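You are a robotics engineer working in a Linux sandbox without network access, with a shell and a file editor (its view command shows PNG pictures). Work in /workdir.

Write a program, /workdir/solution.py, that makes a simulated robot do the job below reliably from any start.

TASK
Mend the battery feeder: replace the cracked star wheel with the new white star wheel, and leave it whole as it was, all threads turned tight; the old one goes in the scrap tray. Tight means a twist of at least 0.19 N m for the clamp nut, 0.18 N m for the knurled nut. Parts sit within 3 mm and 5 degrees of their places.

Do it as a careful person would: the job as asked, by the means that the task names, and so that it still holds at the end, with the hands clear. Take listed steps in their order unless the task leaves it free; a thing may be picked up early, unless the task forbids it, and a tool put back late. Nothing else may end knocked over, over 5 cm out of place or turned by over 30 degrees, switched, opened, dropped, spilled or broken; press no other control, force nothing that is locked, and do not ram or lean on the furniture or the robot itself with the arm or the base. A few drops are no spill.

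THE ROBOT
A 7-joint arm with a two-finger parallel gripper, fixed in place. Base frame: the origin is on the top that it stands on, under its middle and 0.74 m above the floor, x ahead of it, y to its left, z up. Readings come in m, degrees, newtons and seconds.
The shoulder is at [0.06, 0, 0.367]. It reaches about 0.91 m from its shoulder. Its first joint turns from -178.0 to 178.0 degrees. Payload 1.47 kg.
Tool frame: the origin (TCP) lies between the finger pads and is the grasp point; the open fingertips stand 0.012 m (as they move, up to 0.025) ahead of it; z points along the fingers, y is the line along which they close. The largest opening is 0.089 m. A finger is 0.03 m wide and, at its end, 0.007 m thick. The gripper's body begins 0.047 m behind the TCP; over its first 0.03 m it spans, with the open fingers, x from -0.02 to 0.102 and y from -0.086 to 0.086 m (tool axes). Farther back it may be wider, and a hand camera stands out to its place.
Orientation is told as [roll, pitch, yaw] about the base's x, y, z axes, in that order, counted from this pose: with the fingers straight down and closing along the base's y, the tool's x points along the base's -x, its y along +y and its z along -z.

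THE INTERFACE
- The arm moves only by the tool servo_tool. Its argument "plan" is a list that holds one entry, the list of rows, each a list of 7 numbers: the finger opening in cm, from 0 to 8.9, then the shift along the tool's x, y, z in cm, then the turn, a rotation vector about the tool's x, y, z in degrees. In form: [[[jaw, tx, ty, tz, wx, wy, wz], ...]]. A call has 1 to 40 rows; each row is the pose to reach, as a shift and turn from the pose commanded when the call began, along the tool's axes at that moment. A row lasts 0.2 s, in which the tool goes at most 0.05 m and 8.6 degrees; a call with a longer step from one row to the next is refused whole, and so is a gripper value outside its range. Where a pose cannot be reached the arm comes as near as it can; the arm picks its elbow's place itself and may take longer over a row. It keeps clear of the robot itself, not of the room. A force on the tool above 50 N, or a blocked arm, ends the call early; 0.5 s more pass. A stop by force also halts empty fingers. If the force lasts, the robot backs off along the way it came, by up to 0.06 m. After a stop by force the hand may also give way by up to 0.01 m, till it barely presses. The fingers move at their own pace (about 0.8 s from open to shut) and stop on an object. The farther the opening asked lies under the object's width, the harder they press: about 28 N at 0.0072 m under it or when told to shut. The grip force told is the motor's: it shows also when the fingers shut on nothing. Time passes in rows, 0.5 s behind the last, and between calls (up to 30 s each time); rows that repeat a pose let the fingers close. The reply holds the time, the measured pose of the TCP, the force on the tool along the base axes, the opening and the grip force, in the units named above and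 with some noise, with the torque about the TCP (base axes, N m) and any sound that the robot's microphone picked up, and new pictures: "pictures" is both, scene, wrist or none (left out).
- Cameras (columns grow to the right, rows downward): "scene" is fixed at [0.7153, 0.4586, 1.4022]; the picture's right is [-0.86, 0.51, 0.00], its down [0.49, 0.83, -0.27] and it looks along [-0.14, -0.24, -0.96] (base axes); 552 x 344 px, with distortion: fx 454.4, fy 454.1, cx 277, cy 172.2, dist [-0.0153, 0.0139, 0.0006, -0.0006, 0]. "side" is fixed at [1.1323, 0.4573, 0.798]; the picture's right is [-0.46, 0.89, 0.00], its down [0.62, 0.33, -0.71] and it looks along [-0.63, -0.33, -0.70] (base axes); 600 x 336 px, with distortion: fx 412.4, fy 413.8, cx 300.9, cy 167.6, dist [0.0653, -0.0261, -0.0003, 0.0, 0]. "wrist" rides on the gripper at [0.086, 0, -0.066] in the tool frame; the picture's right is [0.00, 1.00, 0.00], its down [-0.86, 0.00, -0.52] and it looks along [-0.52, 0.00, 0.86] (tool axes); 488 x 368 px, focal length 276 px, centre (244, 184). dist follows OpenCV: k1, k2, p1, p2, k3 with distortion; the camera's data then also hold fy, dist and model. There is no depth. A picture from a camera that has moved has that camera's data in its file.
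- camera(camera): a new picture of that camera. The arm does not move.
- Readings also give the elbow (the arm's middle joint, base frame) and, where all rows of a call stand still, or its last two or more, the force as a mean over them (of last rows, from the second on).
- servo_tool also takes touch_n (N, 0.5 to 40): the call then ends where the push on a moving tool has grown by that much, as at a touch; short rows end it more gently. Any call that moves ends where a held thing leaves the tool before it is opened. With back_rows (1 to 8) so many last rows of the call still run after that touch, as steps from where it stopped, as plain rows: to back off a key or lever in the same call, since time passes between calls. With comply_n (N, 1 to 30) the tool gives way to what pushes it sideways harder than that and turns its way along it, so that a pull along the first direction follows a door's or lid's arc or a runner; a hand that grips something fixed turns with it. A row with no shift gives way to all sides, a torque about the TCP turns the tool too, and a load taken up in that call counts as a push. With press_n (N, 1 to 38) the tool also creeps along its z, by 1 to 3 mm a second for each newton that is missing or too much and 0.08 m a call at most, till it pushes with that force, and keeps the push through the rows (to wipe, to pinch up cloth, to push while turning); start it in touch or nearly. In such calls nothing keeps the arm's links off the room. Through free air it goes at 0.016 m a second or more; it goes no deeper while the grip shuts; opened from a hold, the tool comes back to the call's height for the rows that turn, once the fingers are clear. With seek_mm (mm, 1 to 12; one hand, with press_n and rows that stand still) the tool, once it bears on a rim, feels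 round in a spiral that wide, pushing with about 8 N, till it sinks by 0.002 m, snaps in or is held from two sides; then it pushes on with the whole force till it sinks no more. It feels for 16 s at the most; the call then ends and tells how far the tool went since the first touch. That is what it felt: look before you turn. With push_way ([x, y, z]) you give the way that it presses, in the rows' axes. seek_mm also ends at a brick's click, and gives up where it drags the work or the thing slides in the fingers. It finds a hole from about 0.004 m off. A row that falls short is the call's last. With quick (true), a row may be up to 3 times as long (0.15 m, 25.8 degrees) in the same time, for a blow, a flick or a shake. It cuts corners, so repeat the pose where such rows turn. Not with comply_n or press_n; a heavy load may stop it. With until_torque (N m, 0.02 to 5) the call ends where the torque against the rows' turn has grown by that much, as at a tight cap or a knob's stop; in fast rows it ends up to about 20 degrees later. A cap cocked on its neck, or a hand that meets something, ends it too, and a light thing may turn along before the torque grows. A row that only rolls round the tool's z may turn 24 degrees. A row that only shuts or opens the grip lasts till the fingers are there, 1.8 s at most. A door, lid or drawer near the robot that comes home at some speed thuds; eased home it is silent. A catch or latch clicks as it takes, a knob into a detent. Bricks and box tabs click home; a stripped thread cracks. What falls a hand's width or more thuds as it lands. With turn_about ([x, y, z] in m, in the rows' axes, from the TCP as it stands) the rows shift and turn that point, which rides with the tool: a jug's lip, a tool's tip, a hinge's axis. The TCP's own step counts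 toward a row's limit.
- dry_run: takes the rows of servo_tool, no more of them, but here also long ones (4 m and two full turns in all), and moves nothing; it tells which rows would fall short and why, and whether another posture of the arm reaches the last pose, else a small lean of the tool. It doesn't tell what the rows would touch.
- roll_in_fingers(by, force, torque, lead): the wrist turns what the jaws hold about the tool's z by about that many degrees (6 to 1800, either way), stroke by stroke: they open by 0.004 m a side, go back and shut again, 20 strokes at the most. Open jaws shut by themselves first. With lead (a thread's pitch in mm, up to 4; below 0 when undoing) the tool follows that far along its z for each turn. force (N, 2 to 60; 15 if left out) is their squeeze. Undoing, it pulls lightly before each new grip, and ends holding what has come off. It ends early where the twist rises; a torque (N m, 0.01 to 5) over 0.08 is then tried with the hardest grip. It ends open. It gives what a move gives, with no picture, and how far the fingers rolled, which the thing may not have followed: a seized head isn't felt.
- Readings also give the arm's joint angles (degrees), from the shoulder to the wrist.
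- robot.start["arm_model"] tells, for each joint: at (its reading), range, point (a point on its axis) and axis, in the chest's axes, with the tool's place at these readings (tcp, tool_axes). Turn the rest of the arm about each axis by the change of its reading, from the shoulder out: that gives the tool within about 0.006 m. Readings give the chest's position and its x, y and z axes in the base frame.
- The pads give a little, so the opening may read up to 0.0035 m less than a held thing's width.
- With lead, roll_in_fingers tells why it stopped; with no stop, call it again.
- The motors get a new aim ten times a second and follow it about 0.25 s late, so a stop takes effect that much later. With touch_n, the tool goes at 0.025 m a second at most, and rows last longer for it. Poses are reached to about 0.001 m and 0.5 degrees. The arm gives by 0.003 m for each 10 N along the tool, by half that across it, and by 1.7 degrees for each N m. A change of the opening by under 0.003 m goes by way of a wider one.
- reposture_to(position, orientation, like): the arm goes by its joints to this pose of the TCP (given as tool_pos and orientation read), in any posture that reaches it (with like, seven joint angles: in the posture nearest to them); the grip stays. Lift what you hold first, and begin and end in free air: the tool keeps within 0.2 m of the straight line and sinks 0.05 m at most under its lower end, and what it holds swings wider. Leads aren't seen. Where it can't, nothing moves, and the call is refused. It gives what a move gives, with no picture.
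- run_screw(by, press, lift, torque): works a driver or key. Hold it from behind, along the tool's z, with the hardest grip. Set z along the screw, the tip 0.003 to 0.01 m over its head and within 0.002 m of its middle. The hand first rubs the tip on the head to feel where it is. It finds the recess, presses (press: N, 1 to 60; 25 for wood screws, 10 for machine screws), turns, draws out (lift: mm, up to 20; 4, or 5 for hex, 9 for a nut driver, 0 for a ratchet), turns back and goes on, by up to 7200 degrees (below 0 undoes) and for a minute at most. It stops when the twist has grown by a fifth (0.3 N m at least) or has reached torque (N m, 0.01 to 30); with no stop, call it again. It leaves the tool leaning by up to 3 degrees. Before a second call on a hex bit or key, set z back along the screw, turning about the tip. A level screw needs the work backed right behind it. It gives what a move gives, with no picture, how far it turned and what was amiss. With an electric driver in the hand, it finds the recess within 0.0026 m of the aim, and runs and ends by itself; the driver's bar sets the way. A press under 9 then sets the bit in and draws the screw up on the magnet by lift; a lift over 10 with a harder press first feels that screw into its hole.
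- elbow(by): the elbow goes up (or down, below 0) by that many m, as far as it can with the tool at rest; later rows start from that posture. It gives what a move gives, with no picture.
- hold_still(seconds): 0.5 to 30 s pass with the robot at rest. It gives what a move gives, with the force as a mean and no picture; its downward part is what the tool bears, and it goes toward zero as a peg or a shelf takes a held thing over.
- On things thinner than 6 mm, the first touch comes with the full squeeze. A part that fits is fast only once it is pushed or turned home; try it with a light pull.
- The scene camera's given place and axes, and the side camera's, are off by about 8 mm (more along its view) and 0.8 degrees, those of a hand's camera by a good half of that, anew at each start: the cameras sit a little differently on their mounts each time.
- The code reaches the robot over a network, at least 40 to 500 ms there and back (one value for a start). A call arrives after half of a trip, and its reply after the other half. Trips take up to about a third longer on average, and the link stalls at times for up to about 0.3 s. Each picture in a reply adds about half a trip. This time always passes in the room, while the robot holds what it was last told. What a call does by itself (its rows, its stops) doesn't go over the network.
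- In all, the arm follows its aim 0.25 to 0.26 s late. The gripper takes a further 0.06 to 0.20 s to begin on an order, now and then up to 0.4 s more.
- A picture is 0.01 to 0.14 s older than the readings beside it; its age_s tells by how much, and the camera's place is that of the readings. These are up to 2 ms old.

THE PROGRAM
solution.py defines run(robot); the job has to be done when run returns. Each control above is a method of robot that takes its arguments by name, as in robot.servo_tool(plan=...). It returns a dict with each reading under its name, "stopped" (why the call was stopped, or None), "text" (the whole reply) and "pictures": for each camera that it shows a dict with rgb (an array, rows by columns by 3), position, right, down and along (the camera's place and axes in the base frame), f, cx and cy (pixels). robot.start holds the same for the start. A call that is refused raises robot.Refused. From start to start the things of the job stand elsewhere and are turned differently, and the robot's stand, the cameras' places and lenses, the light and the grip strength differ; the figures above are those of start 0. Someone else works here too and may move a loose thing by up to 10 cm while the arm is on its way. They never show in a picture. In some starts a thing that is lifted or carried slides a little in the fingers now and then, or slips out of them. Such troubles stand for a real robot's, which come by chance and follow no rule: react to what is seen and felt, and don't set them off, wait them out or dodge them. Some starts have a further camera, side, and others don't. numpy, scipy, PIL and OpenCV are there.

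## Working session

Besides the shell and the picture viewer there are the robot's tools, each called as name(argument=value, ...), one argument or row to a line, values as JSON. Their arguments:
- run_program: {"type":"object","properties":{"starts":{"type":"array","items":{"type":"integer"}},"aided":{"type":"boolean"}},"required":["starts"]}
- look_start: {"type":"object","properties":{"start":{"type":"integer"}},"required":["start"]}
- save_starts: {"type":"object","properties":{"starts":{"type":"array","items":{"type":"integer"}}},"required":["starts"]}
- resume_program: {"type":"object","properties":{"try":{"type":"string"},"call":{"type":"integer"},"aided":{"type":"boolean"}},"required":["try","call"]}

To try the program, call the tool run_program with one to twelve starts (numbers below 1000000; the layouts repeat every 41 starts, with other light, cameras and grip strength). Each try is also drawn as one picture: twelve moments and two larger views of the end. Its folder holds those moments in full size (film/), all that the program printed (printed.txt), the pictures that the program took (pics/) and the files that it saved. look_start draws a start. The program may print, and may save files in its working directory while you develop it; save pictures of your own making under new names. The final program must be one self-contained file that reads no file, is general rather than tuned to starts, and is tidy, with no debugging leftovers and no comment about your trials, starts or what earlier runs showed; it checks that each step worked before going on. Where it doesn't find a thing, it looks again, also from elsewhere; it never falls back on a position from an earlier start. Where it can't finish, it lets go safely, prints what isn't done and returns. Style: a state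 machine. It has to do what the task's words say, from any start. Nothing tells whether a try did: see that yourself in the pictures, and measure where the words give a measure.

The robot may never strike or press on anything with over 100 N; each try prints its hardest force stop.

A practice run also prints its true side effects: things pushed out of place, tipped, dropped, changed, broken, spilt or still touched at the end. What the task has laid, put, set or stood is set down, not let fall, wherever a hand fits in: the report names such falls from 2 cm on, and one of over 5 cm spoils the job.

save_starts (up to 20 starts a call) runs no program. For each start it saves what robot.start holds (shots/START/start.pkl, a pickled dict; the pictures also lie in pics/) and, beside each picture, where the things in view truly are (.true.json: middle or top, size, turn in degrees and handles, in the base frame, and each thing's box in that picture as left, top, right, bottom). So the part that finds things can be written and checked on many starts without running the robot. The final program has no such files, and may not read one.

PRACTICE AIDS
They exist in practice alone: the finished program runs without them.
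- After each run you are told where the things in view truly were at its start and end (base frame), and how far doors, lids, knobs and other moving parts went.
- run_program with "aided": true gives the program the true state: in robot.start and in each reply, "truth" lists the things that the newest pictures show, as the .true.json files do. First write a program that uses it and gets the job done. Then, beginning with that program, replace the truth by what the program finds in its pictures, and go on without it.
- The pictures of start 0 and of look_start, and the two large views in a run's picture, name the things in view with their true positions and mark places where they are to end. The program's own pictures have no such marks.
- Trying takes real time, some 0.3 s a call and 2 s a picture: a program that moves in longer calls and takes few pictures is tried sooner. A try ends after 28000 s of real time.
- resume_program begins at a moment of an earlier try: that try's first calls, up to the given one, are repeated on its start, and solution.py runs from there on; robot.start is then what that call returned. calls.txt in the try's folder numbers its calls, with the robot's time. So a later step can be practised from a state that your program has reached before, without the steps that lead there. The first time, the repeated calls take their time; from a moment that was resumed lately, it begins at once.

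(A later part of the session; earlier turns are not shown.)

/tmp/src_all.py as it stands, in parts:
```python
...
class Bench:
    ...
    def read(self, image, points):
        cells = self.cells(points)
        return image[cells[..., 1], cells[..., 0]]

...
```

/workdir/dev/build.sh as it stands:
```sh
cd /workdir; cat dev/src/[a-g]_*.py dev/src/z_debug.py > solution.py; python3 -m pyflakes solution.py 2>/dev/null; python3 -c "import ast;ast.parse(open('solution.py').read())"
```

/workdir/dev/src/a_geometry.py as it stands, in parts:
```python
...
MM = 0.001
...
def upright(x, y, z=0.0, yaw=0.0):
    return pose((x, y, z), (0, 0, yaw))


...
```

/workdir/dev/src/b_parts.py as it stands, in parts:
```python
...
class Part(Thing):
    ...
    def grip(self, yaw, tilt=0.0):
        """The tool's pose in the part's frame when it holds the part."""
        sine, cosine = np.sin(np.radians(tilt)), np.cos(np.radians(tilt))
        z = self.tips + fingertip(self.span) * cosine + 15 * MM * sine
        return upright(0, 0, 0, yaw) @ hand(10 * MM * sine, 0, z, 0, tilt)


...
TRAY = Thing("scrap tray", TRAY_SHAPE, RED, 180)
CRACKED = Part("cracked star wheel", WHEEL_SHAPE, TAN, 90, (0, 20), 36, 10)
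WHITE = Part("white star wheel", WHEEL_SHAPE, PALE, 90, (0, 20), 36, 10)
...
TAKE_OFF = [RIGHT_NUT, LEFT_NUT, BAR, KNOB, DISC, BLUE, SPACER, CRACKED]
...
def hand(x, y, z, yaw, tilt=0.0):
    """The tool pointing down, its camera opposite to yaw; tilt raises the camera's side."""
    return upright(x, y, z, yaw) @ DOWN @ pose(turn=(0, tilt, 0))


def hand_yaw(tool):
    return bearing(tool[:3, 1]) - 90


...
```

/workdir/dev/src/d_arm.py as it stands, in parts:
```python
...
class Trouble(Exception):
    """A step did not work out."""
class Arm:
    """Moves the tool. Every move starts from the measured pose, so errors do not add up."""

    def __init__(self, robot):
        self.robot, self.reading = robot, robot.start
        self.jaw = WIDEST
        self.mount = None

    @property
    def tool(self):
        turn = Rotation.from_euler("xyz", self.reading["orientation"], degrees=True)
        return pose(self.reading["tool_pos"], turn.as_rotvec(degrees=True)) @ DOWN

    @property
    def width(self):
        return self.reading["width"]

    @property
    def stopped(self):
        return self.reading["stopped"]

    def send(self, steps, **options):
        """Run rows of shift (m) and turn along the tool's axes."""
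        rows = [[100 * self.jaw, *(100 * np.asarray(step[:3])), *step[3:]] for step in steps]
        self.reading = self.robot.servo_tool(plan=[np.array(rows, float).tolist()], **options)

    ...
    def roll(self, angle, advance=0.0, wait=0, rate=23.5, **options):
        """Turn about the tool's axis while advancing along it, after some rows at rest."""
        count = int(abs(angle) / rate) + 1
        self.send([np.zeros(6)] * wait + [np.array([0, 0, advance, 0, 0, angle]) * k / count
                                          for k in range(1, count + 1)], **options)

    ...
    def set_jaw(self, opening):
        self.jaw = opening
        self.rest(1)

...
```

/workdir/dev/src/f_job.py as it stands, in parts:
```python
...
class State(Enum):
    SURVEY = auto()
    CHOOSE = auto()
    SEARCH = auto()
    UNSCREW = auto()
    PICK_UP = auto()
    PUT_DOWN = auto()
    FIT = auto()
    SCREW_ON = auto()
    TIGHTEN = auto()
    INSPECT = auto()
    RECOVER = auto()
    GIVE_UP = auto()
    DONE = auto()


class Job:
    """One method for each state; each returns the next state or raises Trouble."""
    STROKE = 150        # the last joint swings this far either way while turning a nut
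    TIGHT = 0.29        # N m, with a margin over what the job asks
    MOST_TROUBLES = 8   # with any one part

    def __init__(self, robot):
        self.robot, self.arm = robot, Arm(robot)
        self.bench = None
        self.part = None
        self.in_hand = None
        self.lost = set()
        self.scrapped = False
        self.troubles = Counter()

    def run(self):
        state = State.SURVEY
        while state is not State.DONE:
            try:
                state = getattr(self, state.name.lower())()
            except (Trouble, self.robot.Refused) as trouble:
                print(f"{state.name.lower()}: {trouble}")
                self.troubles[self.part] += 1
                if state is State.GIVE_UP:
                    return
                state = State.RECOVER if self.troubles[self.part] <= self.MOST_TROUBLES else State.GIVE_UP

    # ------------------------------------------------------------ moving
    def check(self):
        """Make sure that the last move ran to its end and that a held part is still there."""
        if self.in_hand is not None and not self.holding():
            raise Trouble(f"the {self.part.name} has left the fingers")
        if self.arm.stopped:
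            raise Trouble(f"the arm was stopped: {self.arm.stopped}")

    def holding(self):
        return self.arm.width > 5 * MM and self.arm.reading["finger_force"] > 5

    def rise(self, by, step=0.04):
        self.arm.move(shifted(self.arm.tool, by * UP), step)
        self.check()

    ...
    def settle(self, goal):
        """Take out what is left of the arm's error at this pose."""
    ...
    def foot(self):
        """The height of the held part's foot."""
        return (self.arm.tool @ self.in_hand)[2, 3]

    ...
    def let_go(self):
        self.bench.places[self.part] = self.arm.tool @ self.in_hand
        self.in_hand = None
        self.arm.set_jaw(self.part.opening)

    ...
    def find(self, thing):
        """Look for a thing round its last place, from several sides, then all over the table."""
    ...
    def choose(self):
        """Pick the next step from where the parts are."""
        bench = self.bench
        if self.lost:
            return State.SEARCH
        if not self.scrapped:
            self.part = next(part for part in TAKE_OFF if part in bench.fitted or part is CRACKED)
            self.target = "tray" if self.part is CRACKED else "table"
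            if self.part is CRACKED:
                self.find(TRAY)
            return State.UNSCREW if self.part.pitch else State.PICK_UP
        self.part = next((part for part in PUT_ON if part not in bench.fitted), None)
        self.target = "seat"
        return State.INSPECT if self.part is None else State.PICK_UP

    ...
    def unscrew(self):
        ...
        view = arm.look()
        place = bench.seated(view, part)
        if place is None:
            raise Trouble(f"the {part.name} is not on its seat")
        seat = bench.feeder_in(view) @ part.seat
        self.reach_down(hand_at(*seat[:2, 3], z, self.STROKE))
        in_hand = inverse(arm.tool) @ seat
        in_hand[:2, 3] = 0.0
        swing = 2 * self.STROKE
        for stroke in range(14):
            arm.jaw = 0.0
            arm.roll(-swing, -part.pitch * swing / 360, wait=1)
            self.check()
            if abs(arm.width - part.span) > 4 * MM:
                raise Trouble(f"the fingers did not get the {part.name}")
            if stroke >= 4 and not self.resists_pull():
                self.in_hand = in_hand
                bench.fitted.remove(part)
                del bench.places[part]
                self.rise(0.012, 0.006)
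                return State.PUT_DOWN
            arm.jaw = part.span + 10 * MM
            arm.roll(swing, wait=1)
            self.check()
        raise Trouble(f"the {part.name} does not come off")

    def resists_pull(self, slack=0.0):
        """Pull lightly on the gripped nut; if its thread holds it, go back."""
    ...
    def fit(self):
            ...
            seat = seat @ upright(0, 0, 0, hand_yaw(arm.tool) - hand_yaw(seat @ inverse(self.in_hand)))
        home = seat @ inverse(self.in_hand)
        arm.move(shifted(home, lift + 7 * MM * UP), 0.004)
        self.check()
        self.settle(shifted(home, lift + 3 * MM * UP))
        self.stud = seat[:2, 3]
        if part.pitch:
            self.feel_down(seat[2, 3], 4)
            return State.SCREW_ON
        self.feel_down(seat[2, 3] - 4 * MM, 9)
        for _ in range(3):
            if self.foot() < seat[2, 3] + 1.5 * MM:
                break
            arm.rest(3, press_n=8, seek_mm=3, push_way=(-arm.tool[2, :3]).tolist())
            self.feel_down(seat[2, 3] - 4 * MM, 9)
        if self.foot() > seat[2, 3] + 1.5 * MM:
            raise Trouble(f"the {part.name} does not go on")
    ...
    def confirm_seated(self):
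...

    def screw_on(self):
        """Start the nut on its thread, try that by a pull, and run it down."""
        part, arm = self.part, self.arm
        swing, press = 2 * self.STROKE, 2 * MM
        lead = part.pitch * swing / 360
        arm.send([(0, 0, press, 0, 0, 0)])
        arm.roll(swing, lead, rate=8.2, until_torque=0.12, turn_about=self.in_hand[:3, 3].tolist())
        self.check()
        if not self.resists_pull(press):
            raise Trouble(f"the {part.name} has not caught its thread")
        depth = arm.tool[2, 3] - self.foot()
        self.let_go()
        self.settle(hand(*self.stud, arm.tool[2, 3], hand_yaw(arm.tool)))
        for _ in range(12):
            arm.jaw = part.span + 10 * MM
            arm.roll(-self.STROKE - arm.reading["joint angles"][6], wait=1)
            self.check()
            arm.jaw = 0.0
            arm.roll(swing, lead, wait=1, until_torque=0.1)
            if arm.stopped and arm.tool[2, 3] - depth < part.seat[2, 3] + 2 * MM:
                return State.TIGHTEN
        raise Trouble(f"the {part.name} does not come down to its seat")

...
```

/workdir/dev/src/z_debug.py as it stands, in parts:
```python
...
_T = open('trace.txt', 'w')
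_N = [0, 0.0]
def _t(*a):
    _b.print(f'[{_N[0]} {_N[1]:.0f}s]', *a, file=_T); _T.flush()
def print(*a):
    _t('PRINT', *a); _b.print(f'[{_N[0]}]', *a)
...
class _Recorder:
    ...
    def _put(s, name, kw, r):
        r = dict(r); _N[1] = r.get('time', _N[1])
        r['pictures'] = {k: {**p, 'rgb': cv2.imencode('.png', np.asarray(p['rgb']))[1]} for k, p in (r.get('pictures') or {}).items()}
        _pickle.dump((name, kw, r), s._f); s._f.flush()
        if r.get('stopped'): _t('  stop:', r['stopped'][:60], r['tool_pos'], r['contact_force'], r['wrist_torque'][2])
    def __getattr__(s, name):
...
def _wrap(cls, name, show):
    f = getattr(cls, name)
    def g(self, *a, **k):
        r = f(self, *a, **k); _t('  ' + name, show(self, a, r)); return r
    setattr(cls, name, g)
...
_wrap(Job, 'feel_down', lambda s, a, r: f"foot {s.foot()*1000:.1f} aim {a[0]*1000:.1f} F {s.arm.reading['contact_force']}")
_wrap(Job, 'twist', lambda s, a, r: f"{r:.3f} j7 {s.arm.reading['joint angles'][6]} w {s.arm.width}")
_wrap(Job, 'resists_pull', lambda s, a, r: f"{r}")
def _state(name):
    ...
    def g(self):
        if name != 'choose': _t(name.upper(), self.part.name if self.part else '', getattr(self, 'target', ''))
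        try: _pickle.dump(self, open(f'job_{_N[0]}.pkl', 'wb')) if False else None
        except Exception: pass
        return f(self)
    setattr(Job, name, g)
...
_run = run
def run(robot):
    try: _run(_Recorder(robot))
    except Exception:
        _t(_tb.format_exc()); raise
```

```bash
cd /workdir; python3 - <<'E'
import re
p='dev/src/f_job.py'; s=open(p).read()
def rep(a,b):
    global s
    assert s.count(a)==1,(s.count(a),a)
    s=s.replace(a,b)
rep("""    SCREW_ON = auto()
""","""    START_THREAD = auto()
    RUN_DOWN = auto()
""")
rep("""    TIGHT = 0.29        # N m, with a margin over what the job asks
""","""    TIGHT = (0.29, 0.26, 0.23)    # N m, aimed at grip by grip; all have a margin over what is asked
""")
rep("""        self.part = None
        self.in_hand = None
""","""        self.part = self.target = self.in_hand = None
        self.stud = None
""")
rep("""        if not self.scrapped:
            self.part = next(part for part in TAKE_OFF if part in bench.fitted or part is CRACKED)
""","""        if not self.scrapped:
            stripping = CRACKED in bench.fitted
            self.part = next(part for part in TAKE_OFF if part in bench.fitted) if stripping else CRACKED
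""")
rep("""        swing = 2 * self.STROKE
        for stroke in range(14):
            arm.jaw = 0.0
            arm.roll(-swing, -part.pitch * swing / 360, wait=1)
""","""        swing = 2 * self.STROKE
        lead = part.pitch * swing / 360
        for stroke in range(1, 15):
            arm.jaw = 0.0
            arm.roll(-swing, -lead, wait=1)
""")
rep("if stroke >= 4 and not self.resists_pull():","if stroke > 4 and not self.resists_pull():")
rep("""            arm.jaw = part.span + 10 * MM
            arm.roll(swing, wait=1)
            self.check()
        raise Trouble(f"the {part.name} does not come off")
""","""            self.swing_open(self.STROKE, z + min(0.9 * lead * stroke, 7 * MM))
        raise Trouble(f"the {part.name} does not come off")

    def swing_open(self, wrist, z):
        \"\"\"Open the fingers round a nut and turn the last joint to this angle, ending at height z.\"\"\"
        arm = self.arm
        arm.jaw = self.part.span + 10 * MM
        arm.roll(wrist - arm.reading["joint angles"][6], arm.tool[2, 3] - z, wait=1)
        self.check()
""")
rep("return State.SCREW_ON","return State.START_THREAD")
a=s.index("    def screw_on(self):"); b=s.index("def run(robot):")
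s=s[:a]+'''    def start_thread(self):
        """Give the nut its first turn under a light push, and try the thread by a pull."""
        part, arm = self.part, self.arm
        swing, press = 2 * self.STROKE, 2 * MM
        arm.send([(0, 0, press, 0, 0, 0)])
        arm.roll(swing, part.pitch * swing / 360, rate=8.2, until_torque=0.12,
                 turn_about=self.in_hand[:3, 3].tolist())
        self.check()
        if not self.resists_pull(press):
            raise Trouble(f"the {part.name} has not caught its thread")
        self.let_go()
        self.settle(hand(*self.stud, arm.tool[2, 3], hand_yaw(arm.tool)))
        return State.RUN_DOWN

    def run_down(self):
        """Turn the nut on, stroke by stroke, till the twist rises."""
        part, arm = self.part, self.arm
        swing = 2 * self.STROKE
        lead = part.pitch * swing / 360
        z, lowest = arm.tool[2, 3], (part.seat @ part.grip(0))[2, 3]
        for _ in range(12):
            self.swing_open(-self.STROKE, max(z, lowest))
            arm.jaw = 0.0
            arm.roll(swing, lead, wait=1, until_torque=0.1)
            if abs(arm.width - part.span) > 4 * MM:
                raise Trouble(f"the fingers did not get the {part.name}")
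            if arm.stopped:
                return State.TIGHTEN
            z -= 0.9 * lead
        raise Trouble(f"the {part.name} does not come down to its seat")

    def tighten(self):
        """Turn on in small steps till the twist is high enough at two of them running."""
        part, arm = self.part, self.arm
        for enough in self.TIGHT:
            self.swing_open(-30, (part.seat @ part.grip(0))[2, 3] + 0.5 * MM)
            idle = arm.twist
            arm.set_jaw(0.0)
            idle = (idle + arm.twist) / 3
            twists = [0.0]
            while arm.reading["joint angles"][6] < 60:
                arm.roll(6 if twists[-1] < 0.07 else 3)
                self.check()
                twists.append(arm.twist - idle)
                if np.mean(twists[-2:]) > enough or twists[-1] > enough + 0.12:
                    arm.set_jaw(part.opening)
                    return self.confirm_seated()
            if np.mean(twists[-5:]) < 0.06 and max(twists) < 0.15:
                self.note_trouble(f"the {part.name} is not down yet")
                return State.RUN_DOWN
        raise Trouble(f"the {part.name} does not come tight")

    def inspect(self):
        """Make sure that the cracked wheel lies in the tray, and leave the hand clear."""
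        self.part = CRACKED
        self.find(TRAY)
        self.rise(max(0.0, 0.3 - self.arm.tool[2, 3]))
        print("The feeder is mended and the cracked star wheel is in the scrap tray.")
        return State.DONE

    def recover(self):
        """Get the hand clear and go on from what it holds."""
        arm, part, bench = self.arm, self.part, self.bench
        if bench is None:
            return State.SURVEY
        if self.in_hand is not None and not self.holding():
            bench.places[part] = upright(*(arm.tool @ self.in_hand)[:2, 3])
            self.in_hand = None
            self.lost.add(part)
        if self.in_hand is None:
            arm.set_jaw(part.opening)
            self.rise(0.05, 0.01)
            return State.CHOOSE
        self.rise(max(0.02, part.stud_top + 5 * MM - self.foot()) if self.target == "seat" else 0.02, 0.008)
        self.target = "table"
        return State.PUT_DOWN

    def give_up(self):
        print("giving up")
        for name in self.robot.start["pictures"]:
            self.robot.camera(camera=name)
        return State.DONE


'''+s[b:]
rep("""                print(f"{state.name.lower()}: {trouble}")
                self.troubles[self.part] += 1
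                if state is State.GIVE_UP:
                    return
                state = State.RECOVER if self.troubles[self.part] <= self.MOST_TROUBLES else State.GIVE_UP
""","""                self.note_trouble(trouble)
                if state is State.GIVE_UP:
                    return
                state = State.RECOVER
            if self.troubles[self.part] > self.MOST_TROUBLES and state is not State.DONE:
                state = State.GIVE_UP

    def note_trouble(self, trouble):
        print(f"Trouble: {trouble}.")
        self.troubles[self.part] += 1
""")
rep("MOST_TROUBLES = 8 ","MOST_TROUBLES = 3 ")
open(p,'w').write(s)
p='dev/src/d_arm.py'; s=open(p).read()
rep('''    @property
    def stopped(self):''','''    @property
    def twist(self):
        return self.reading["wrist_torque"][2]

    @property
    def stopped(self):''')
open(p,'w').write(s)
p='dev/src/z_debug.py'; s=open(p).read()
rep("""_wrap(Job, 'twist', lambda s, a, r: f"{r:.3f} j7 {s.arm.reading['joint angles'][6]} w {s.arm.width}")
""","")
rep("""        if r.get('stopped'): _t(""","""        if _S[0] == 'tighten': _TW.append(r['wrist_torque'][2])
        if 'sound' in r.get('text', '') or 'thud' in r.get('text', ''): _t('  sound:', [l for l in r['text'].split('\\n') if 'sound' in l or 'thud' in l])
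        if r.get('stopped') and 'changed by as much' not in r['stopped']: _t(""")
rep("_N = [0, 0.0]","_N = [0, 0.0]; _S = ['']; _TW = []")
rep("""        if name != 'choose': _t(""","""        if _TW: _t('  twists', _TW, 'grip', self.arm.reading['finger_force']); _TW.clear()
        _S[0] = name
        if name != 'choose': _t(""")
rep("""        try: _pickle.dump(self, open(f'job_{_N[0]}.pkl', 'wb')) if False else None
        except Exception: pass
""","""        try: _snapshot(self, name)
        except Exception as e: _t('snapshot failed', e)
""")
s+='''
_THINGS = {t.name: t for t in TAKE_OFF + [WHITE, TRAY]}
def _snapshot(job, name):
    import zlib
    nm = lambda t: None if t is None else t.name
    b = job.bench
    d = dict(state=name, call=_N[0], part=nm(job.part), target=job.target, in_hand=job.in_hand, stud=job.stud, lost=[t.name for t in job.lost],
             scrapped=job.scrapped, mount=job.arm.mount, jaw=job.arm.jaw)
    if b is not None:
        d.update(feeder=b.feeder, places={t.name: p for t, p in b.places.items()}, spots={t.name: p for t, p in b.spots.items()},
                 fitted=[t.name for t in b.fitted], tint=b.table_tint, maps=zlib.compress(_pickle.dumps((b.table, b.fixtures))))
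    with open('states.pkl', 'ab') as f: _pickle.dump(d, f)
'''
open(p,'w').write(s)
E
sh dev/build.sh
```

```text
(no output)
```

run_program(
  starts=[5,4,3,9,35,26],
  aided=true,
)

```text
start 5: the program ran to its end; ended at 630 s after 275 calls; force stops 0; side effects: none; picture: runs/015_start5/film.png
truly, at the start (base frame, m): star wheel middle [0.618, -0.546, 0.011], turned -12.0 degrees; star wheel middle [0.332, -0.446, 0.069], turned -45.0 degrees; clamp disc middle [0.332, -0.446, 0.085], turned -45.0 degrees; guard bar middle [0.332, -0.446, 0.12], turned -45.0 degrees; knurled nut middle [0.26, -0.373, 0.134], turned -45.0 degrees; knurled nut middle [0.404, -0.518, 0.134], turned -45.0 degrees; cracked star wheel middle [0.332, -0.446, 0.031], turned -45.0 degrees; scrap tray top [0.184, -0.184, 0.004], turned -45.0 degrees
truly, at the end (base frame, m): star wheel middle [0.618, -0.546, 0.011], turned -12.0 degrees; spacer ring middle [0.484, -0.414, 0.008], turned -30.0 degrees; star wheel middle [0.1, -0.364, 0.011], turned -60.0 degrees; clamp disc middle [0.432, -0.35, 0.005], turned -31.0 degrees; guard bar middle [0.234, -0.549, 0.005], turned -45.0 degrees; clamp nut middle [0.368, -0.301, 0.011], turned 12.0 degrees; knurled nut middle [0.318, -0.26, 0.01], turned 127.0 degrees; knurled nut middle [0.523, -0.49, 0.01], turned 93.0 degrees; cracked star wheel middle [0.183, -0.18, 0.015], turned -45.0 degrees; scrap tray top [0.184, -0.184, 0.004], turned -45.0 degrees; leaflet middle [0.486, -0.161, 0.133], turned -41.0 degrees
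[242] Trouble: the white star wheel does not stay put.
[252] Trouble: the white star wheel does not stay put.
[262] Trouble: the white star wheel does not stay put.
[272] Trouble: the white star wheel does not stay put.
[272] giving up

start 4: the program ran to its end; ended at 943 s after 500 calls; force stops 0; side effects: none; picture: runs/015_start4/film.png
truly, at the start (base frame, m): star wheel middle [0.22, 0.245, 0.011], turned 56.0 degrees; star wheel middle [0.261, 0.516, 0.069], turned -135.0 degrees; clamp disc middle [0.261, 0.516, 0.085], turned -135.0 degrees; guard bar middle [0.261, 0.516, 0.12], turned -135.0 degrees; knurled nut middle [0.334, 0.588, 0.134], turned -135.0 degrees; knurled nut middle [0.189, 0.444, 0.134], turned -135.0 degrees; cracked star wheel middle [0.261, 0.516, 0.031], turned -135.0 degrees; scrap tray top [0.523, 0.665, 0.004], turned -135.0 degrees
truly, at the end (base frame, m): star wheel middle [0.262, 0.516, 0.031], turned 45.0 degrees; star wheel middle [0.261, 0.516, 0.069], turned -135.0 degrees; clamp disc middle [0.262, 0.516, 0.085], turned -134.0 degrees; guard bar middle [0.262, 0.517, 0.12], turned -135.0 degrees; knurled nut middle [0.334, 0.588, 0.134], turned 144.0 degrees; knurled nut middle [0.189, 0.444, 0.134], turned 121.0 degrees; cracked star wheel middle [0.527, 0.661, 0.015], turned -89.0 degrees; scrap tray top [0.523, 0.665, 0.004], turned -135.0 degrees; leaflet middle [0.544, 0.288, 0.133], turned -136.0 degrees; scrap tray middle [0.523, 0.665, 0.018], turned -135.0 degrees
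[500] The feeder is mended and the cracked star wheel is in the scrap tray.

start 3: the program ran to its end; ended at 471 s after 253 calls; force stops 0; side effects: feeder worn is still touched; picture: runs/015_start3/film.png
truly, at the start (base frame, m): star wheel middle [0.246, -0.054, 0.011], turned -72.0 degrees; star wheel middle [0.516, -0.191, 0.069], turned 135.0 degrees; clamp disc middle [0.516, -0.191, 0.085], turned 135.0 degrees; guard bar middle [0.516, -0.191, 0.12], turned 135.0 degrees; knurled nut middle [0.588, -0.263, 0.134], turned 135.0 degrees; knurled nut middle [0.444, -0.119, 0.134], turned 135.0 degrees; cracked star wheel middle [0.516, -0.191, 0.031], turned 135.0 degrees; scrap tray top [0.665, -0.452, 0.004], turned 135.0 degrees; leaflet middle [0.308, -0.45, 0.133], turned 131.0 degrees
truly, at the end (base frame, m): star wheel middle [0.246, -0.054, 0.011], turned -72.0 degrees; spacer ring middle [0.367, -0.223, 0.008], turned 121.0 degrees; star wheel middle [0.398, 0.013, 0.011], turned 150.0 degrees; clamp disc middle [0.419, -0.286, 0.005], turned 120.0 degrees; guard bar middle [0.615, -0.089, 0.005], turned 135.0 degrees; clamp nut middle [0.481, -0.338, 0.011], turned 18.0 degrees; knurled nut middle [0.678, -0.267, 0.01], turned -28.0 degrees; knurled nut middle [0.354, -0.11, 0.01], turned -151.0 degrees; cracked star wheel middle [0.342, 0.139, 0.177], turned 131.0 degrees; scrap tray top [0.665, -0.452, 0.004], turned 135.0 degrees
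[227] Trouble: something is in the way of the cracked star wheel.
[235] Trouble: row 1 steps farther than a row can; nothing moved.
[241] Trouble: row 1 steps farther than a row can; nothing moved.
[247] Trouble: row 1 steps farther than a row can; nothing moved.
[247] giving up

start 9: the program ran to its end; ended at 998 s after 493 calls; force stops 0; side effects: none; picture: runs/015_start9/film.png
truly, at the start (base frame, m): star wheel middle [0.053, 0.387, 0.011], turned -15.0 degrees; star wheel middle [0.191, 0.587, 0.069], turned -135.0 degrees; clamp disc middle [0.191, 0.587, 0.085], turned -135.0 degrees; guard bar middle [0.191, 0.587, 0.12], turned -135.0 degrees; knurled nut middle [0.263, 0.659, 0.134], turned -135.0 degrees; knurled nut middle [0.119, 0.515, 0.134], turned -135.0 degrees; cracked star wheel middle [0.191, 0.587, 0.031], turned -135.0 degrees; scrap tray top [0.452, 0.736, 0.004], turned -135.0 degrees; leaflet middle [0.385, 0.298, 0.133], turned -146.0 degrees
truly, at the end (base frame, m): star wheel middle [0.191, 0.587, 0.031], turned -45.0 degrees; star wheel middle [0.191, 0.587, 0.069], turned -135.0 degrees; clamp disc middle [0.191, 0.587, 0.085], turned -138.0 degrees; guard bar middle [0.191, 0.588, 0.12], turned -135.0 degrees; knurled nut middle [0.263, 0.659, 0.134], turned 152.0 degrees; knurled nut middle [0.119, 0.515, 0.134], turned 91.0 degrees; cracked star wheel middle [0.45, 0.733, 0.015], turned 135.0 degrees; scrap tray top [0.452, 0.736, 0.004], turned -135.0 degrees; leaflet middle [0.385, 0.298, 0.133], turned -146.0 degrees; scrap tray middle [0.452, 0.736, 0.018], turned -135.0 degrees
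[20] Trouble: row 1 steps farther than a row can; nothing moved.
[492] The feeder is mended and the cracked star wheel is in the scrap tray.

start 35: the program ran to its end; ended at 1078 s after 499 calls; force stops 0; side effects: none; picture: runs/015_start35/film.png
truly, at the start (base frame, m): star wheel middle [0.174, 0.26, 0.011], turned -111.0 degrees; star wheel middle [0.155, 0.481, 0.069], turned -135.0 degrees; clamp disc middle [0.155, 0.481, 0.085], turned -135.0 degrees; guard bar middle [0.155, 0.481, 0.12], turned -135.0 degrees; knurled nut middle [0.227, 0.553, 0.134], turned -135.0 degrees; knurled nut middle [0.083, 0.409, 0.134], turned -135.0 degrees; cracked star wheel middle [0.155, 0.481, 0.031], turned -135.0 degrees; scrap tray top [0.417, 0.629, 0.004], turned -135.0 degrees; leaflet middle [0.368, 0.174, 0.133], turned -136.0 degrees; scrap tray middle [0.417, 0.629, 0.018], turned -135.0 degrees
truly, at the end (base frame, m): star wheel middle [0.156, 0.481, 0.031], turned -135.0 degrees; star wheel middle [0.155, 0.481, 0.069], turned -135.0 degrees; clamp disc middle [0.155, 0.481, 0.085], turned -145.0 degrees; guard bar middle [0.156, 0.481, 0.12], turned -135.0 degrees; knurled nut middle [0.227, 0.553, 0.134], turned -175.0 degrees; knurled nut middle [0.083, 0.409, 0.134], turned 125.0 degrees; cracked star wheel middle [0.417, 0.628, 0.015], turned 150.0 degrees; scrap tray top [0.417, 0.629, 0.004], turned -135.0 degrees; scrap tray middle [0.417, 0.629, 0.018], turned -135.0 degrees; leaflet middle [0.368, 0.174, 0.133], turned -136.0 degrees
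[373] Trouble: the guard bar has left the fingers.
[499] The feeder is mended and the cracked star wheel is in the scrap tray.

start 26: the program ran to its end; ended at 1090 s after 513 calls; force stops 0; side effects: none; picture: runs/015_start26/film.png
truly, at the start (base frame, m): star wheel middle [0.254, -0.09, 0.011], turned 160.0 degrees; star wheel middle [0.552, -0.155, 0.069], turned 135.0 degrees; clamp disc middle [0.552, -0.155, 0.085], turned 135.0 degrees; guard bar middle [0.552, -0.155, 0.12], turned 135.0 degrees; knurled nut middle [0.624, -0.228, 0.134], turned 135.0 degrees; knurled nut middle [0.479, -0.083, 0.134], turned 135.0 degrees; cracked star wheel middle [0.552, -0.155, 0.031], turned 135.0 degrees; scrap tray top [0.7, -0.417, 0.004], turned 135.0 degrees; leaflet middle [0.326, -0.459, 0.133], turned 137.0 degrees
truly, at the end (base frame, m): star wheel middle [0.551, -0.155, 0.031], turned 135.0 degrees; star wheel middle [0.552, -0.156, 0.069], turned 135.0 degrees; clamp disc middle [0.552, -0.156, 0.085], turned 134.0 degrees; guard bar middle [0.551, -0.156, 0.12], turned 135.0 degrees; clamp nut middle [0.552, -0.155, 0.102], turned 135.0 degrees; knurled nut middle [0.624, -0.228, 0.134], turned 64.0 degrees; knurled nut middle [0.479, -0.083, 0.134], turned 28.0 degrees; cracked star wheel middle [0.7, -0.417, 0.015], turned -179.0 degrees; scrap tray top [0.7, -0.417, 0.004], turned 135.0 degrees; scrap tray middle [0.7, -0.417, 0.018], turned 135.0 degrees; leaflet middle [0.326, -0.459, 0.133], turned 137.0 degrees
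[262] Trouble: the fingers did not get the spacer.
[513] The feeder is mended and the cracked star wheel is in the scrap tray.
```

```bash
cd /workdir; for s in 4 9 35 26; do echo == $s; grep -E "twists|PRINT|stop:|sound|feel_down|held" runs/015_start$s/trace.txt | grep -v "aim -6.0" | cut -c1-175; done
```

```text
== 4
[52 122s]   held right knurled nut [-0.5, -0.5, 0.0] y15.0 l0.0 in hand [-0.7, -0.1, 28.3] y43.8 l180.0 sup 0.76
[93 221s]   held left knurled nut [0.1, 0.6, 0.3] y-4.5 l2.5 in hand [0.5, -0.3, 28.4] y54.4 l177.7 sup 0.72
[112 248s]   held guard bar [1.4, -0.6, -0.4] y0.0 l0.2 in hand [-4.0, -0.6, 25.8] y-179.9 l171.8 sup 0.90
[149 334s]   held clamp nut [-0.2, -0.4, 0.0] y31.5 l0.1 in hand [-0.4, 0.0, 28.6] y22.5 l179.7 sup 0.94
[169 364s]   held clamp disc [-0.0, 0.1, -0.0] y0.0 l0.0 in hand [0.8, 0.1, 25.1] y164.8 l180.0 sup 0.90
[188 390s]   held blue star wheel [-0.0, 0.2, 0.1] y0.0 l0.1 in hand [-0.7, 0.2, 33.6] y164.7 l179.7 sup 0.85
[208 419s]   held spacer [-0.2, 0.1, 0.1] y-0.0 l0.1 in hand [1.3, -0.0, 26.1] y149.8 l179.5 sup 0.84
[230 458s]   held cracked star wheel [-0.1, -0.4, -0.1] y0.2 l0.1 in hand [-15.3, -0.4, 34.7] y130.3 l148.1 sup 0.93
[232 464s]   feel_down foot 4.0 aim -2.0 F [-0.3, -0.2, 0.4]
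[248 487s]   held white star wheel [-0.3, 0.1, -0.0] y0.1 l0.1 in hand [0.1, 0.1, 34.2] y-30.1 l179.6 sup 0.85
[254 499s]   feel_down foot 20.0 aim 16.0 F [-0.5, 0.3, 0.8]
[272 523s]   held spacer [0.5, 0.2, 0.1] y-0.0 l0.1 in hand [0.5, 0.0, 26.8] y30.1 l179.5 sup 0.81
[278 533s]   feel_down foot 41.7 aim 38.0 F [-0.1, 0.4, 6.4]
[294 556s]   held blue star wheel [0.4, -0.1, 0.0] y-0.1 l0.0 in hand [-0.1, 0.1, 34.5] y149.8 l179.8 sup 0.86
[299 564s]   feel_down foot 58.0 aim 54.0 F [0.3, 0.1, 1.1]
[316 587s]   held clamp disc [0.0, 0.0, -0.1] y0.0 l0.1 in hand [0.2, -0.0, 26.2] y-0.0 l179.7 sup 0.88
[321 594s]   feel_down foot 79.6 aim 76.0 F [-1.2, -0.4, 3.5]
[340 621s]   held clamp nut [0.3, 0.1, 0.1] y5.1 l0.1 in hand [0.1, 0.1, 29.6] y24.5 l179.5 sup 0.95
[345 626s]   feel_down foot 97.3 aim 90.5 F [0.9, -6.3, 2.2]
[365 687s]   stop: stopped in row 13: the torque grew by the amount asked; the  [0.2606, 0.5162, 0.1209] [0.1, -0.6, -0.6] -0.08
[374 697s]   twists [0.0, 0.02, 0.18, 0.25, 0.3, 0.33, 0.0, -0.03, 0.03] grip 0.1
[386 715s]   held guard bar [1.1, -0.1, -0.3] y-0.1 l0.1 in hand [-3.2, -0.1, 25.8] y180.0 l172.3 sup 0.89
[391 723s]   feel_down foot 114.6 aim 111.0 F [-0.2, 0.8, -0.4]
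[409 750s]   held left knurled nut [0.3, -0.3, -0.1] y19.4 l0.2 in hand [0.1, -0.0, 28.9] y-64.6 l179.5 sup 0.87
[414 756s]   feel_down foot 131.1 aim 125.0 F [-0.4, 0.8, 0.9]
[436 822s]   stop: stopped in row 6: the torque grew by the amount asked; the c [0.3335, 0.5884, 0.1541] [-0.3, -0.6, -1.1] -0.08
[448 835s]   twists [0.01, -0.01, 0.16, 0.12, 0.11, 0.21, 0.23, 0.27, 0.37, 0.0, 0.0, 0.03] grip 0.2
[462 856s]   held right knurled nut [-0.7, -0.3, -0.3] y-0.1 l0.9 in hand [-0.3, 0.3, 28.4] y-0.3 l179.0 sup 0.92
[465 860s]   feel_down foot 131.2 aim 125.0 F [0.7, 0.8, -1.6]
[487 925s]   stop: stopped in row 6: the torque grew by the amount asked; the c [0.1908, 0.4436, 0.1552] [0.9, -1.0, 0.5] -0.09
[497 936s]   twists [0.0, -0.01, 0.21, 0.14, 0.21, 0.31, 0.33, 0.0, 0.01, -0.01] grip 0.0
[500 942s] PRINT The feeder is mended and the cracked star wheel is in the scrap tray.
== 9
[20 44s] PRINT Trouble: row 1 steps farther than a row can; nothing moved.
[56 136s]   held right knurled nut [-0.3, -0.2, 0.1] y5.7 l0.2 in hand [-0.3, -0.2, 28.3] y62.7 l179.8 sup 0.74
[96 237s]   held left knurled nut [-0.7, -0.3, 1.3] y2.8 l0.6 in hand [-0.6, -0.4, 27.2] y55.2 l179.2 sup 0.68
[114 267s]   held guard bar [-0.3, -0.5, 0.1] y0.3 l0.0 in hand [-2.1, -0.5, 25.9] y179.8 l172.2 sup 0.85
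[149 355s]   held clamp nut [-0.3, -0.0, 2.2] y33.7 l1.2 in hand [-0.2, -0.2, 27.3] y28.7 l178.7 sup 0.91
[167 383s]   held clamp disc [0.1, 0.0, -0.0] y-0.0 l0.0 in hand [0.1, -0.1, 25.3] y-75.1 l179.8 sup 0.75
[186 413s]   held blue star wheel [0.3, 0.1, 0.1] y0.1 l0.1 in hand [-0.2, -0.3, 34.3] y-90.1 l179.8 sup 0.85
[206 445s]   held spacer [0.2, -0.3, 0.0] y0.0 l0.0 in hand [0.1, -0.2, 26.4] y-90.1 l179.9 sup 0.80
[227 484s]   held cracked star wheel [0.5, -0.3, 0.2] y0.0 l0.1 in hand [-15.8, -0.4, 35.6] y-77.3 l147.9 sup 0.88
[229 489s]   feel_down foot 4.4 aim -2.0 F [0.0, -1.2, -1.3]
[247 518s]   held white star wheel [0.3, 0.2, 0.5] y0.0 l0.3 in hand [0.3, 0.0, 34.1] y29.5 l179.8 sup 0.80
[251 528s]   feel_down foot 20.6 aim 16.0 F [-1.5, -2.4, 5.0]
[269 554s]   held spacer [-0.0, 0.0, 0.1] y0.0 l0.2 in hand [0.2, -0.0, 28.0] y90.1 l179.5 sup 0.84
[274 564s]   feel_down foot 42.0 aim 38.0 F [-0.8, -2.2, 7.4]
[292 591s]   held blue star wheel [0.0, -0.3, 0.2] y-0.1 l0.2 in hand [-0.1, -0.3, 34.7] y-149.8 l179.7 sup 0.84
[297 600s]   feel_down foot 58.2 aim 54.0 F [-0.6, -0.5, -0.9]
[314 624s]   held clamp disc [0.3, 0.5, 0.0] y-0.0 l0.1 in hand [0.1, 0.0, 25.5] y60.0 l179.9 sup 0.85
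[319 631s]   feel_down foot 79.7 aim 76.0 F [-0.6, -1.9, 7.1]
[337 660s]   held clamp nut [-0.1, 0.7, -0.0] y59.9 l0.1 in hand [-0.3, -0.3, 30.0] y-119.8 l179.8 sup 0.93
[342 666s]   feel_down foot 97.6 aim 90.5 F [1.1, 0.5, -0.4]
[361 728s]   stop: stopped in row 13: the torque grew by the amount asked; the  [0.191, 0.5869, 0.1211] [-0.9, 0.9, -0.5] -0.24
[369 739s]   twists [0.01, 0.0, 0.21, 0.33, 0.29, -0.02, -0.03, -0.01] grip 0.0
[383 761s]   held guard bar [0.3, -0.2, -0.1] y0.1 l0.0 in hand [-2.2, -0.2, 26.5] y179.9 l171.8 sup 0.89
[387 768s]   feel_down foot 114.5 aim 111.0 F [-0.7, -0.8, -1.1]
[405 797s]   held left knurled nut [-0.0, 0.3, -0.0] y-0.2 l0.1 in hand [-0.3, -0.2, 27.4] y-44.2 l179.7 sup 0.79
[408 802s]   feel_down foot 131.0 aim 125.0 F [2.3, 0.0, 0.2]
[427 867s]   stop: stopped in row 6: the torque grew by the amount asked; the c [0.2627, 0.6592, 0.1538] [0.2, -1.8, 0.9] -0.16
[436 878s]   twists [0.01, 0.03, 0.27, 0.21, 0.37, 0.42, -0.01, -0.01, 0.02] grip 0.1
[450 901s]   held right knurled nut [-1.0, 0.3, 0.0] y-0.1 l0.0 in hand [-1.0, -0.5, 27.7] y14.9 l179.8 sup 0.88
[455 907s]   feel_down foot 130.7 aim 125.0 F [1.1, 2.3, 0.9]
[477 976s]   stop: stopped in row 6: the torque grew by the amount asked; the c [0.118, 0.515, 0.1542] [-0.7, 0.3, 0.2] -0.03
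[489 990s]   twists [-0.04, 0.01, 0.1, 0.14, 0.13, 0.26, 0.2, 0.23, 0.33, -0.04, 0.01, -0.03] grip 0.0
[492 997s] PRINT The feeder is mended and the cracked star wheel is in the scrap tray.
== 35
[52 132s]   held right knurled nut [0.6, 0.0, 0.0] y10.3 l0.1 in hand [0.2, 0.5, 28.3] y61.6 l179.8 sup 0.69
[91 236s]   held left knurled nut [0.1, 0.2, 0.0] y-5.2 l0.1 in hand [0.3, 0.0, 27.9] y63.4 l179.7 sup 0.85
[110 269s]   held guard bar [0.6, -0.4, -0.1] y0.1 l0.2 in hand [-3.3, -0.4, 26.4] y179.8 l171.9 sup 0.88
[145 359s]   held clamp nut [0.3, -0.2, 0.1] y15.2 l0.2 in hand [-0.0, 0.3, 28.5] y48.8 l179.8 sup 0.96
[164 392s]   held clamp disc [-0.4, -0.3, -0.1] y0.0 l0.1 in hand [0.3, 0.4, 25.4] y-75.3 l179.4 sup 0.85
[183 423s]   held blue star wheel [-0.3, -0.0, -0.0] y-0.1 l0.0 in hand [0.3, 0.3, 34.1] y-90.0 l179.7 sup 0.85
[201 455s]   held spacer [-0.3, -0.1, 0.0] y-0.0 l0.0 in hand [0.6, 0.2, 26.9] y-105.0 l179.8 sup 0.85
[223 500s]   held cracked star wheel [0.2, 0.1, 0.2] y0.0 l0.2 in hand [-5.2, -0.2, 35.5] y-75.4 l167.6 sup 0.89
[225 505s]   feel_down foot 4.2 aim -2.0 F [-0.4, -0.1, 0.4]
[239 529s]   held white star wheel [4.6, -2.3, -2.7] y4.0 l19.4 in hand [4.9, -0.3, 36.8] y-34.1 l160.5 sup 0.79
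[243 540s]   feel_down foot 20.3 aim 16.0 F [1.2, -1.5, 0.1]
[261 570s]   held spacer [-0.0, 0.3, 0.1] y-0.0 l0.2 in hand [0.3, -0.3, 27.4] y30.0 l179.5 sup 0.81
[267 581s]   feel_down foot 42.0 aim 38.0 F [-0.7, -0.4, 1.1]
[285 608s]   held blue star wheel [-0.7, -0.2, 0.1] y-0.0 l0.1 in hand [-0.1, -0.3, 33.7] y164.7 l179.9 sup 0.86
[289 616s]   feel_down foot 57.8 aim 54.0 F [0.1, -1.0, 0.6]
[307 645s]   held clamp disc [-0.4, 0.5, -0.1] y0.0 l0.1 in hand [0.1, -0.6, 26.0] y45.1 l179.8 sup 0.87
[312 653s]   feel_down foot 80.2 aim 76.0 F [-0.1, -0.1, -0.5]
[330 685s]   held clamp nut [-0.3, 0.0, 0.1] y-0.1 l0.1 in hand [-0.4, 0.3, 29.9] y-90.0 l179.6 sup 0.90
[335 692s]   feel_down foot 97.4 aim 90.5 F [1.0, 0.3, -0.3]
[353 754s]   stop: stopped in row 13: the torque grew by the amount asked; the  [0.1554, 0.4809, 0.1207] [0.8, -0.7, 0.0] -0.18
[362 767s]   twists [0.02, -0.02, 0.25, 0.29, 0.29, 0.37, -0.01, 0.0, 0.02] grip 0.2
[373 785s]   stop: stopped in row 5: the held thing left the tool; the commande [0.0538, 0.5779, 0.1794] [-0.3, -0.2, 0.2] 0.0
[373 785s] PRINT Trouble: the guard bar has left the fingers.
[390 813s]   held guard bar [-0.5, 0.3, -0.1] y-0.0 l0.0 in hand [-2.7, -0.3, 26.5] y-0.0 l171.9 sup 0.89
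[395 820s]   feel_down foot 130.0 aim 111.0 F [-0.2, -0.3, -1.6]
[397 840s]   feel_down foot 113.6 aim 111.0 F [-1.1, 0.5, 0.6]
[415 871s]   held left knurled nut [-1.2, 0.6, 0.1] y-0.3 l0.0 in hand [-1.1, 0.1, 28.8] y-30.1 l180.0 sup 0.92
[418 876s]   feel_down foot 131.0 aim 125.0 F [0.1, -0.1, 0.0]
[440 946s]   stop: stopped in row 6: the torque grew by the amount asked; the c [0.2276, 0.5531, 0.1535] [0.5, 0.0, 0.9] -0.14
[448 957s]   twists [-0.03, 0.0, 0.1, 0.23, 0.35, 0.01, 0.01, 0.04] grip 0.1
[460 980s]   held right knurled nut [-1.6, 0.3, -0.0] y0.5 l0.1 in hand [-1.6, 0.1, 28.6] y-15.2 l179.8 sup 0.92
[465 987s]   feel_down foot 130.7 aim 125.0 F [-0.5, 1.1, -0.2]
[487 1059s]   stop: stopped in row 6: the torque grew by the amount asked; the c [0.083, 0.4088, 0.1544] [1.6, -1.4, 2.0] -0.13
[496 1070s]   twists [0.03, 0.02, 0.03, 0.02, 0.34, 0.35, 0.01, -0.04, 0.02] grip 0.0
[499 1077s] PRINT The feeder is mended and the cracked star wheel is in the scrap tray.
== 26
[51 126s]   held right knurled nut [-1.6, -2.0, 0.1] y13.7 l0.0 in hand [-2.5, -0.6, 28.1] y49.9 l179.6 sup 0.66
[91 232s]   held left knurled nut [-1.0, -0.7, 0.1] y-5.8 l0.2 in hand [-1.1, -0.3, 28.0] y58.8 l179.8 sup 0.73
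[110 264s]   held guard bar [1.0, 0.3, -0.3] y0.1 l0.1 in hand [-2.6, 0.3, 25.7] y-179.8 l171.8 sup 0.86
[144 358s]   held clamp nut [-0.1, -0.7, 0.8] y23.1 l0.3 in hand [-0.7, 0.3, 28.4] y34.3 l179.9 sup 0.94
[163 389s]   held clamp disc [0.2, 0.6, -0.1] y-0.0 l0.1 in hand [-0.6, 0.6, 26.0] y135.2 l179.7 sup 0.85
[182 422s]   held blue star wheel [0.2, 0.6, 0.0] y-0.0 l0.1 in hand [-0.7, 0.7, 34.9] y149.7 l179.7 sup 0.79
[200 454s]   held spacer [0.1, 0.1, 0.1] y-0.0 l0.2 in hand [-0.0, 0.1, 27.0] y149.7 l179.7 sup 0.81
[222 498s]   held cracked star wheel [0.5, 0.1, 0.3] y0.3 l0.2 in hand [-11.5, 0.4, 36.0] y132.5 l157.5 sup 0.87
[224 503s]   feel_down foot 4.3 aim -2.0 F [-0.2, 0.9, -0.2]
[242 534s]   held white star wheel [-0.3, -0.2, 0.2] y0.1 l0.2 in hand [0.7, 0.1, 33.2] y-119.8 l179.5 sup 0.77
[248 547s]   feel_down foot 20.3 aim 16.0 F [1.2, 1.6, 5.5]
[262 569s] PRINT Trouble: the fingers did not get the spacer.
[279 595s]   held spacer [-0.1, -0.5, -0.0] y0.0 l0.1 in hand [0.4, 0.4, 26.4] y-45.0 l179.6 sup 0.78
[285 607s]   feel_down foot 41.8 aim 38.0 F [-0.3, -0.2, 0.1]
[303 634s]   held blue star wheel [0.4, 0.4, 0.0] y-0.0 l0.1 in hand [0.4, 0.6, 34.0] y150.0 l179.8 sup 0.82
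[306 641s]   feel_down foot 58.1 aim 54.0 F [-2.0, 2.1, 5.1]
[322 667s]   held clamp disc [-0.5, 0.4, 0.0] y0.0 l0.0 in hand [-0.6, 0.5, 25.3] y-90.2 l179.8 sup 0.83
[327 675s]   feel_down foot 80.1 aim 76.0 F [0.4, -0.5, 0.7]
[345 706s]   held clamp nut [-0.4, -0.0, 0.0] y59.9 l0.0 in hand [0.2, -0.3, 29.5] y0.3 l179.6 sup 0.90
[350 713s]   feel_down foot 97.4 aim 90.5 F [-0.3, -0.1, -0.2]
[370 777s]   stop: stopped in row 13: the torque grew by the amount asked; the  [0.5515, -0.1559, 0.1204] [0.6, -0.7, -0.1] -0.19
[377 787s]   twists [0.01, 0.0, 0.27, 0.32, -0.02, -0.02, 0.02] grip 0.1
[391 810s]   held guard bar [1.4, 0.4, -0.4] y0.2 l0.1 in hand [-4.3, 0.4, 26.0] y-179.9 l171.8 sup 0.88
[396 817s]   feel_down foot 128.4 aim 111.0 F [-1.1, 0.4, -0.5]
[398 837s]   feel_down foot 113.2 aim 111.0 F [-4.5, 1.7, 13.5]
[416 869s]   held left knurled nut [0.5, 0.6, 0.0] y-1.0 l0.0 in hand [-0.2, -0.8, 28.1] y-44.1 l179.7 sup 0.85
[421 876s]   feel_down foot 130.8 aim 125.0 F [0.5, 0.0, 0.1]
[440 944s]   stop: stopped in row 6: the torque grew by the amount asked; the c [0.6248, -0.2269, 0.1534] [0.9, -0.8, 0.3] -0.08
[452 958s]   twists [0.0, -0.01, 0.16, 0.13, 0.16, 0.25, 0.3, 0.25, 0.42, 0.0, 0.0, 0.0] grip 0.1
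[466 983s]   held right knurled nut [0.7, 0.6, -0.0] y-0.0 l0.1 in hand [1.5, -0.5, 27.9] y0.3 l179.7 sup 0.87
[471 990s]   feel_down foot 131.0 aim 125.0 F [0.4, 1.8, 0.0]
[493 1061s]   stop: stopped in row 6: the torque grew by the amount asked; the c [0.4798, -0.0825, 0.1532] [1.3, 0.0, 0.3] 0.01
[509 1079s]   twists [-0.01, 0.0, 0.14, 0.16, 0.21, 0.22, 0.21, 0.16, 0.19, 0.14, 0.21, 0.32, 0.42, 0.02, -0.01, -0.02] grip 0.0
[513 1089s] PRINT The feeder is mended and the cracked star wheel is in the scrap tray.
```

```bash
cd /workdir; tail -22 runs/015_start5/trace.txt | cut -c1-170; echo; head -4 runs/015_start3/trace.txt; tail -26 runs/015_start3/trace.txt | cut -c1-170
```

```text
[244 578s] PICK_UP white star wheel seat
[246 581s]   spot white star wheel [618.8, -545.4, 0.0] y78.3 l0.0 sup 0.70
[248 585s]   spot white star wheel [618.9, -545.5, 0.0] y78.3 l0.0 sup 0.71
[250 589s]   spot white star wheel [618.6, -545.6, 0.0] y78.3 l0.0 sup 0.73
[252 592s]   spot white star wheel [618.9, -545.6, 0.0] y78.4 l0.0 sup 0.72
[252 592s] PRINT Trouble: the white star wheel does not stay put.
[252 592s] RECOVER white star wheel seat
[254 597s] PICK_UP white star wheel seat
[256 599s]   spot white star wheel [618.8, -545.3, 0.0] y78.3 l0.0 sup 0.74
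[258 603s]   spot white star wheel [618.7, -545.5, 0.0] y78.4 l0.0 sup 0.74
[260 607s]   spot white star wheel [618.7, -545.5, 0.0] y78.4 l0.0 sup 0.73
[262 611s]   spot white star wheel [618.8, -545.6, 0.0] y78.5 l0.0 sup 0.74
[262 611s] PRINT Trouble: the white star wheel does not stay put.
[262 611s] RECOVER white star wheel seat
[264 615s] PICK_UP white star wheel seat
[266 617s]   spot white star wheel [619.1, -545.7, 0.0] y78.4 l0.0 sup 0.76
[268 621s]   spot white star wheel [619.1, -545.7, 0.0] y78.4 l0.0 sup 0.76
[270 624s]   spot white star wheel [619.0, -545.5, 0.0] y78.5 l0.0 sup 0.76
[272 627s]   spot white star wheel [618.6, -545.8, 0.0] y78.5 l0.0 sup 0.76
[272 627s] PRINT Trouble: the white star wheel does not stay put.
[272 627s] GIVE_UP white star wheel seat
[272 627s] PRINT giving up

[0 0s] SURVEY  None
[19 24s]   spot scrap tray [662.3, -452.6, 0.0] y135.3 l0.0 sup 0.82
[19 24s]   spot white star wheel None sup 0.02
[19 24s]   spot white star wheel [245.7, -52.5, 0.0] y18.2 l0.0 sup 0.77
[189 384s]   seated spacer [0.4, 0.0, -1.0] y0.0 l0.0 sup 0.83
[196 394s] PUT_DOWN spacer table
[200 399s]   held spacer [0.0, -0.6, -0.1] y0.0 l0.0 in hand [0.2, -0.2, 27.5] y-104.8 l180.0 sup 0.82
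[202 404s]   feel_down foot -0.2 aim -6.0 F [-0.8, -0.3, 0.7]
[205 407s]   spot spacer [367.5, -222.0, 0.0] y0.0 l0.0 sup 0.78
[208 413s]   spot scrap tray [662.9, -453.2, 0.0] y135.0 l0.0 sup 0.58
[208 413s] PICK_UP cracked star wheel tray
[211 419s]   seated cracked star wheel [0.0, 0.0, -0.3] y-0.0 l0.0 sup 0.74
[218 430s] PUT_DOWN cracked star wheel tray
[222 435s]   held cracked star wheel [0.5, -0.2, 0.1] y-0.1 l0.1 in hand [-5.1, -0.5, 37.5] y-90.0 l168.0 sup 0.70
[226 446s]   feel_down foot 36.2 aim -2.0 F [-0.1, -0.4, -1.6]
[227 447s] PRINT Trouble: something is in the way of the cracked star wheel.
[227 447s] RECOVER cracked star wheel table
[228 449s] PUT_DOWN cracked star wheel table
[233 457s]   held cracked star wheel [-0.6, -0.4, -0.2] y-0.0 l0.2 in hand [-4.7, 0.1, 37.8] y-90.0 l168.2 sup 0.56
[235 459s] PRINT Trouble: row 1 steps farther than a row can; nothing moved.
[235 459s] RECOVER cracked star wheel table
[236 460s] PUT_DOWN cracked star wheel table
[239 463s]   held cracked star wheel [0.0, 0.4, 0.4] y-0.0 l0.1 in hand [-5.1, 0.1, 37.3] y-90.0 l168.2 sup 0.56
[241 465s] PRINT Trouble: row 1 steps farther than a row can; nothing moved.
[241 465s] RECOVER cracked star wheel table
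[242 466s] PUT_DOWN cracked star wheel table
[245 469s]   held cracked star wheel [0.1, -0.5, 0.1] y0.0 l0.1 in hand [-4.6, 0.0, 37.3] y-90.0 l168.1 sup 0.54
[247 471s] PRINT Trouble: row 1 steps farther than a row can; nothing moved.
[247 471s] GIVE_UP cracked star wheel table
[247 471s] PRINT giving up
```

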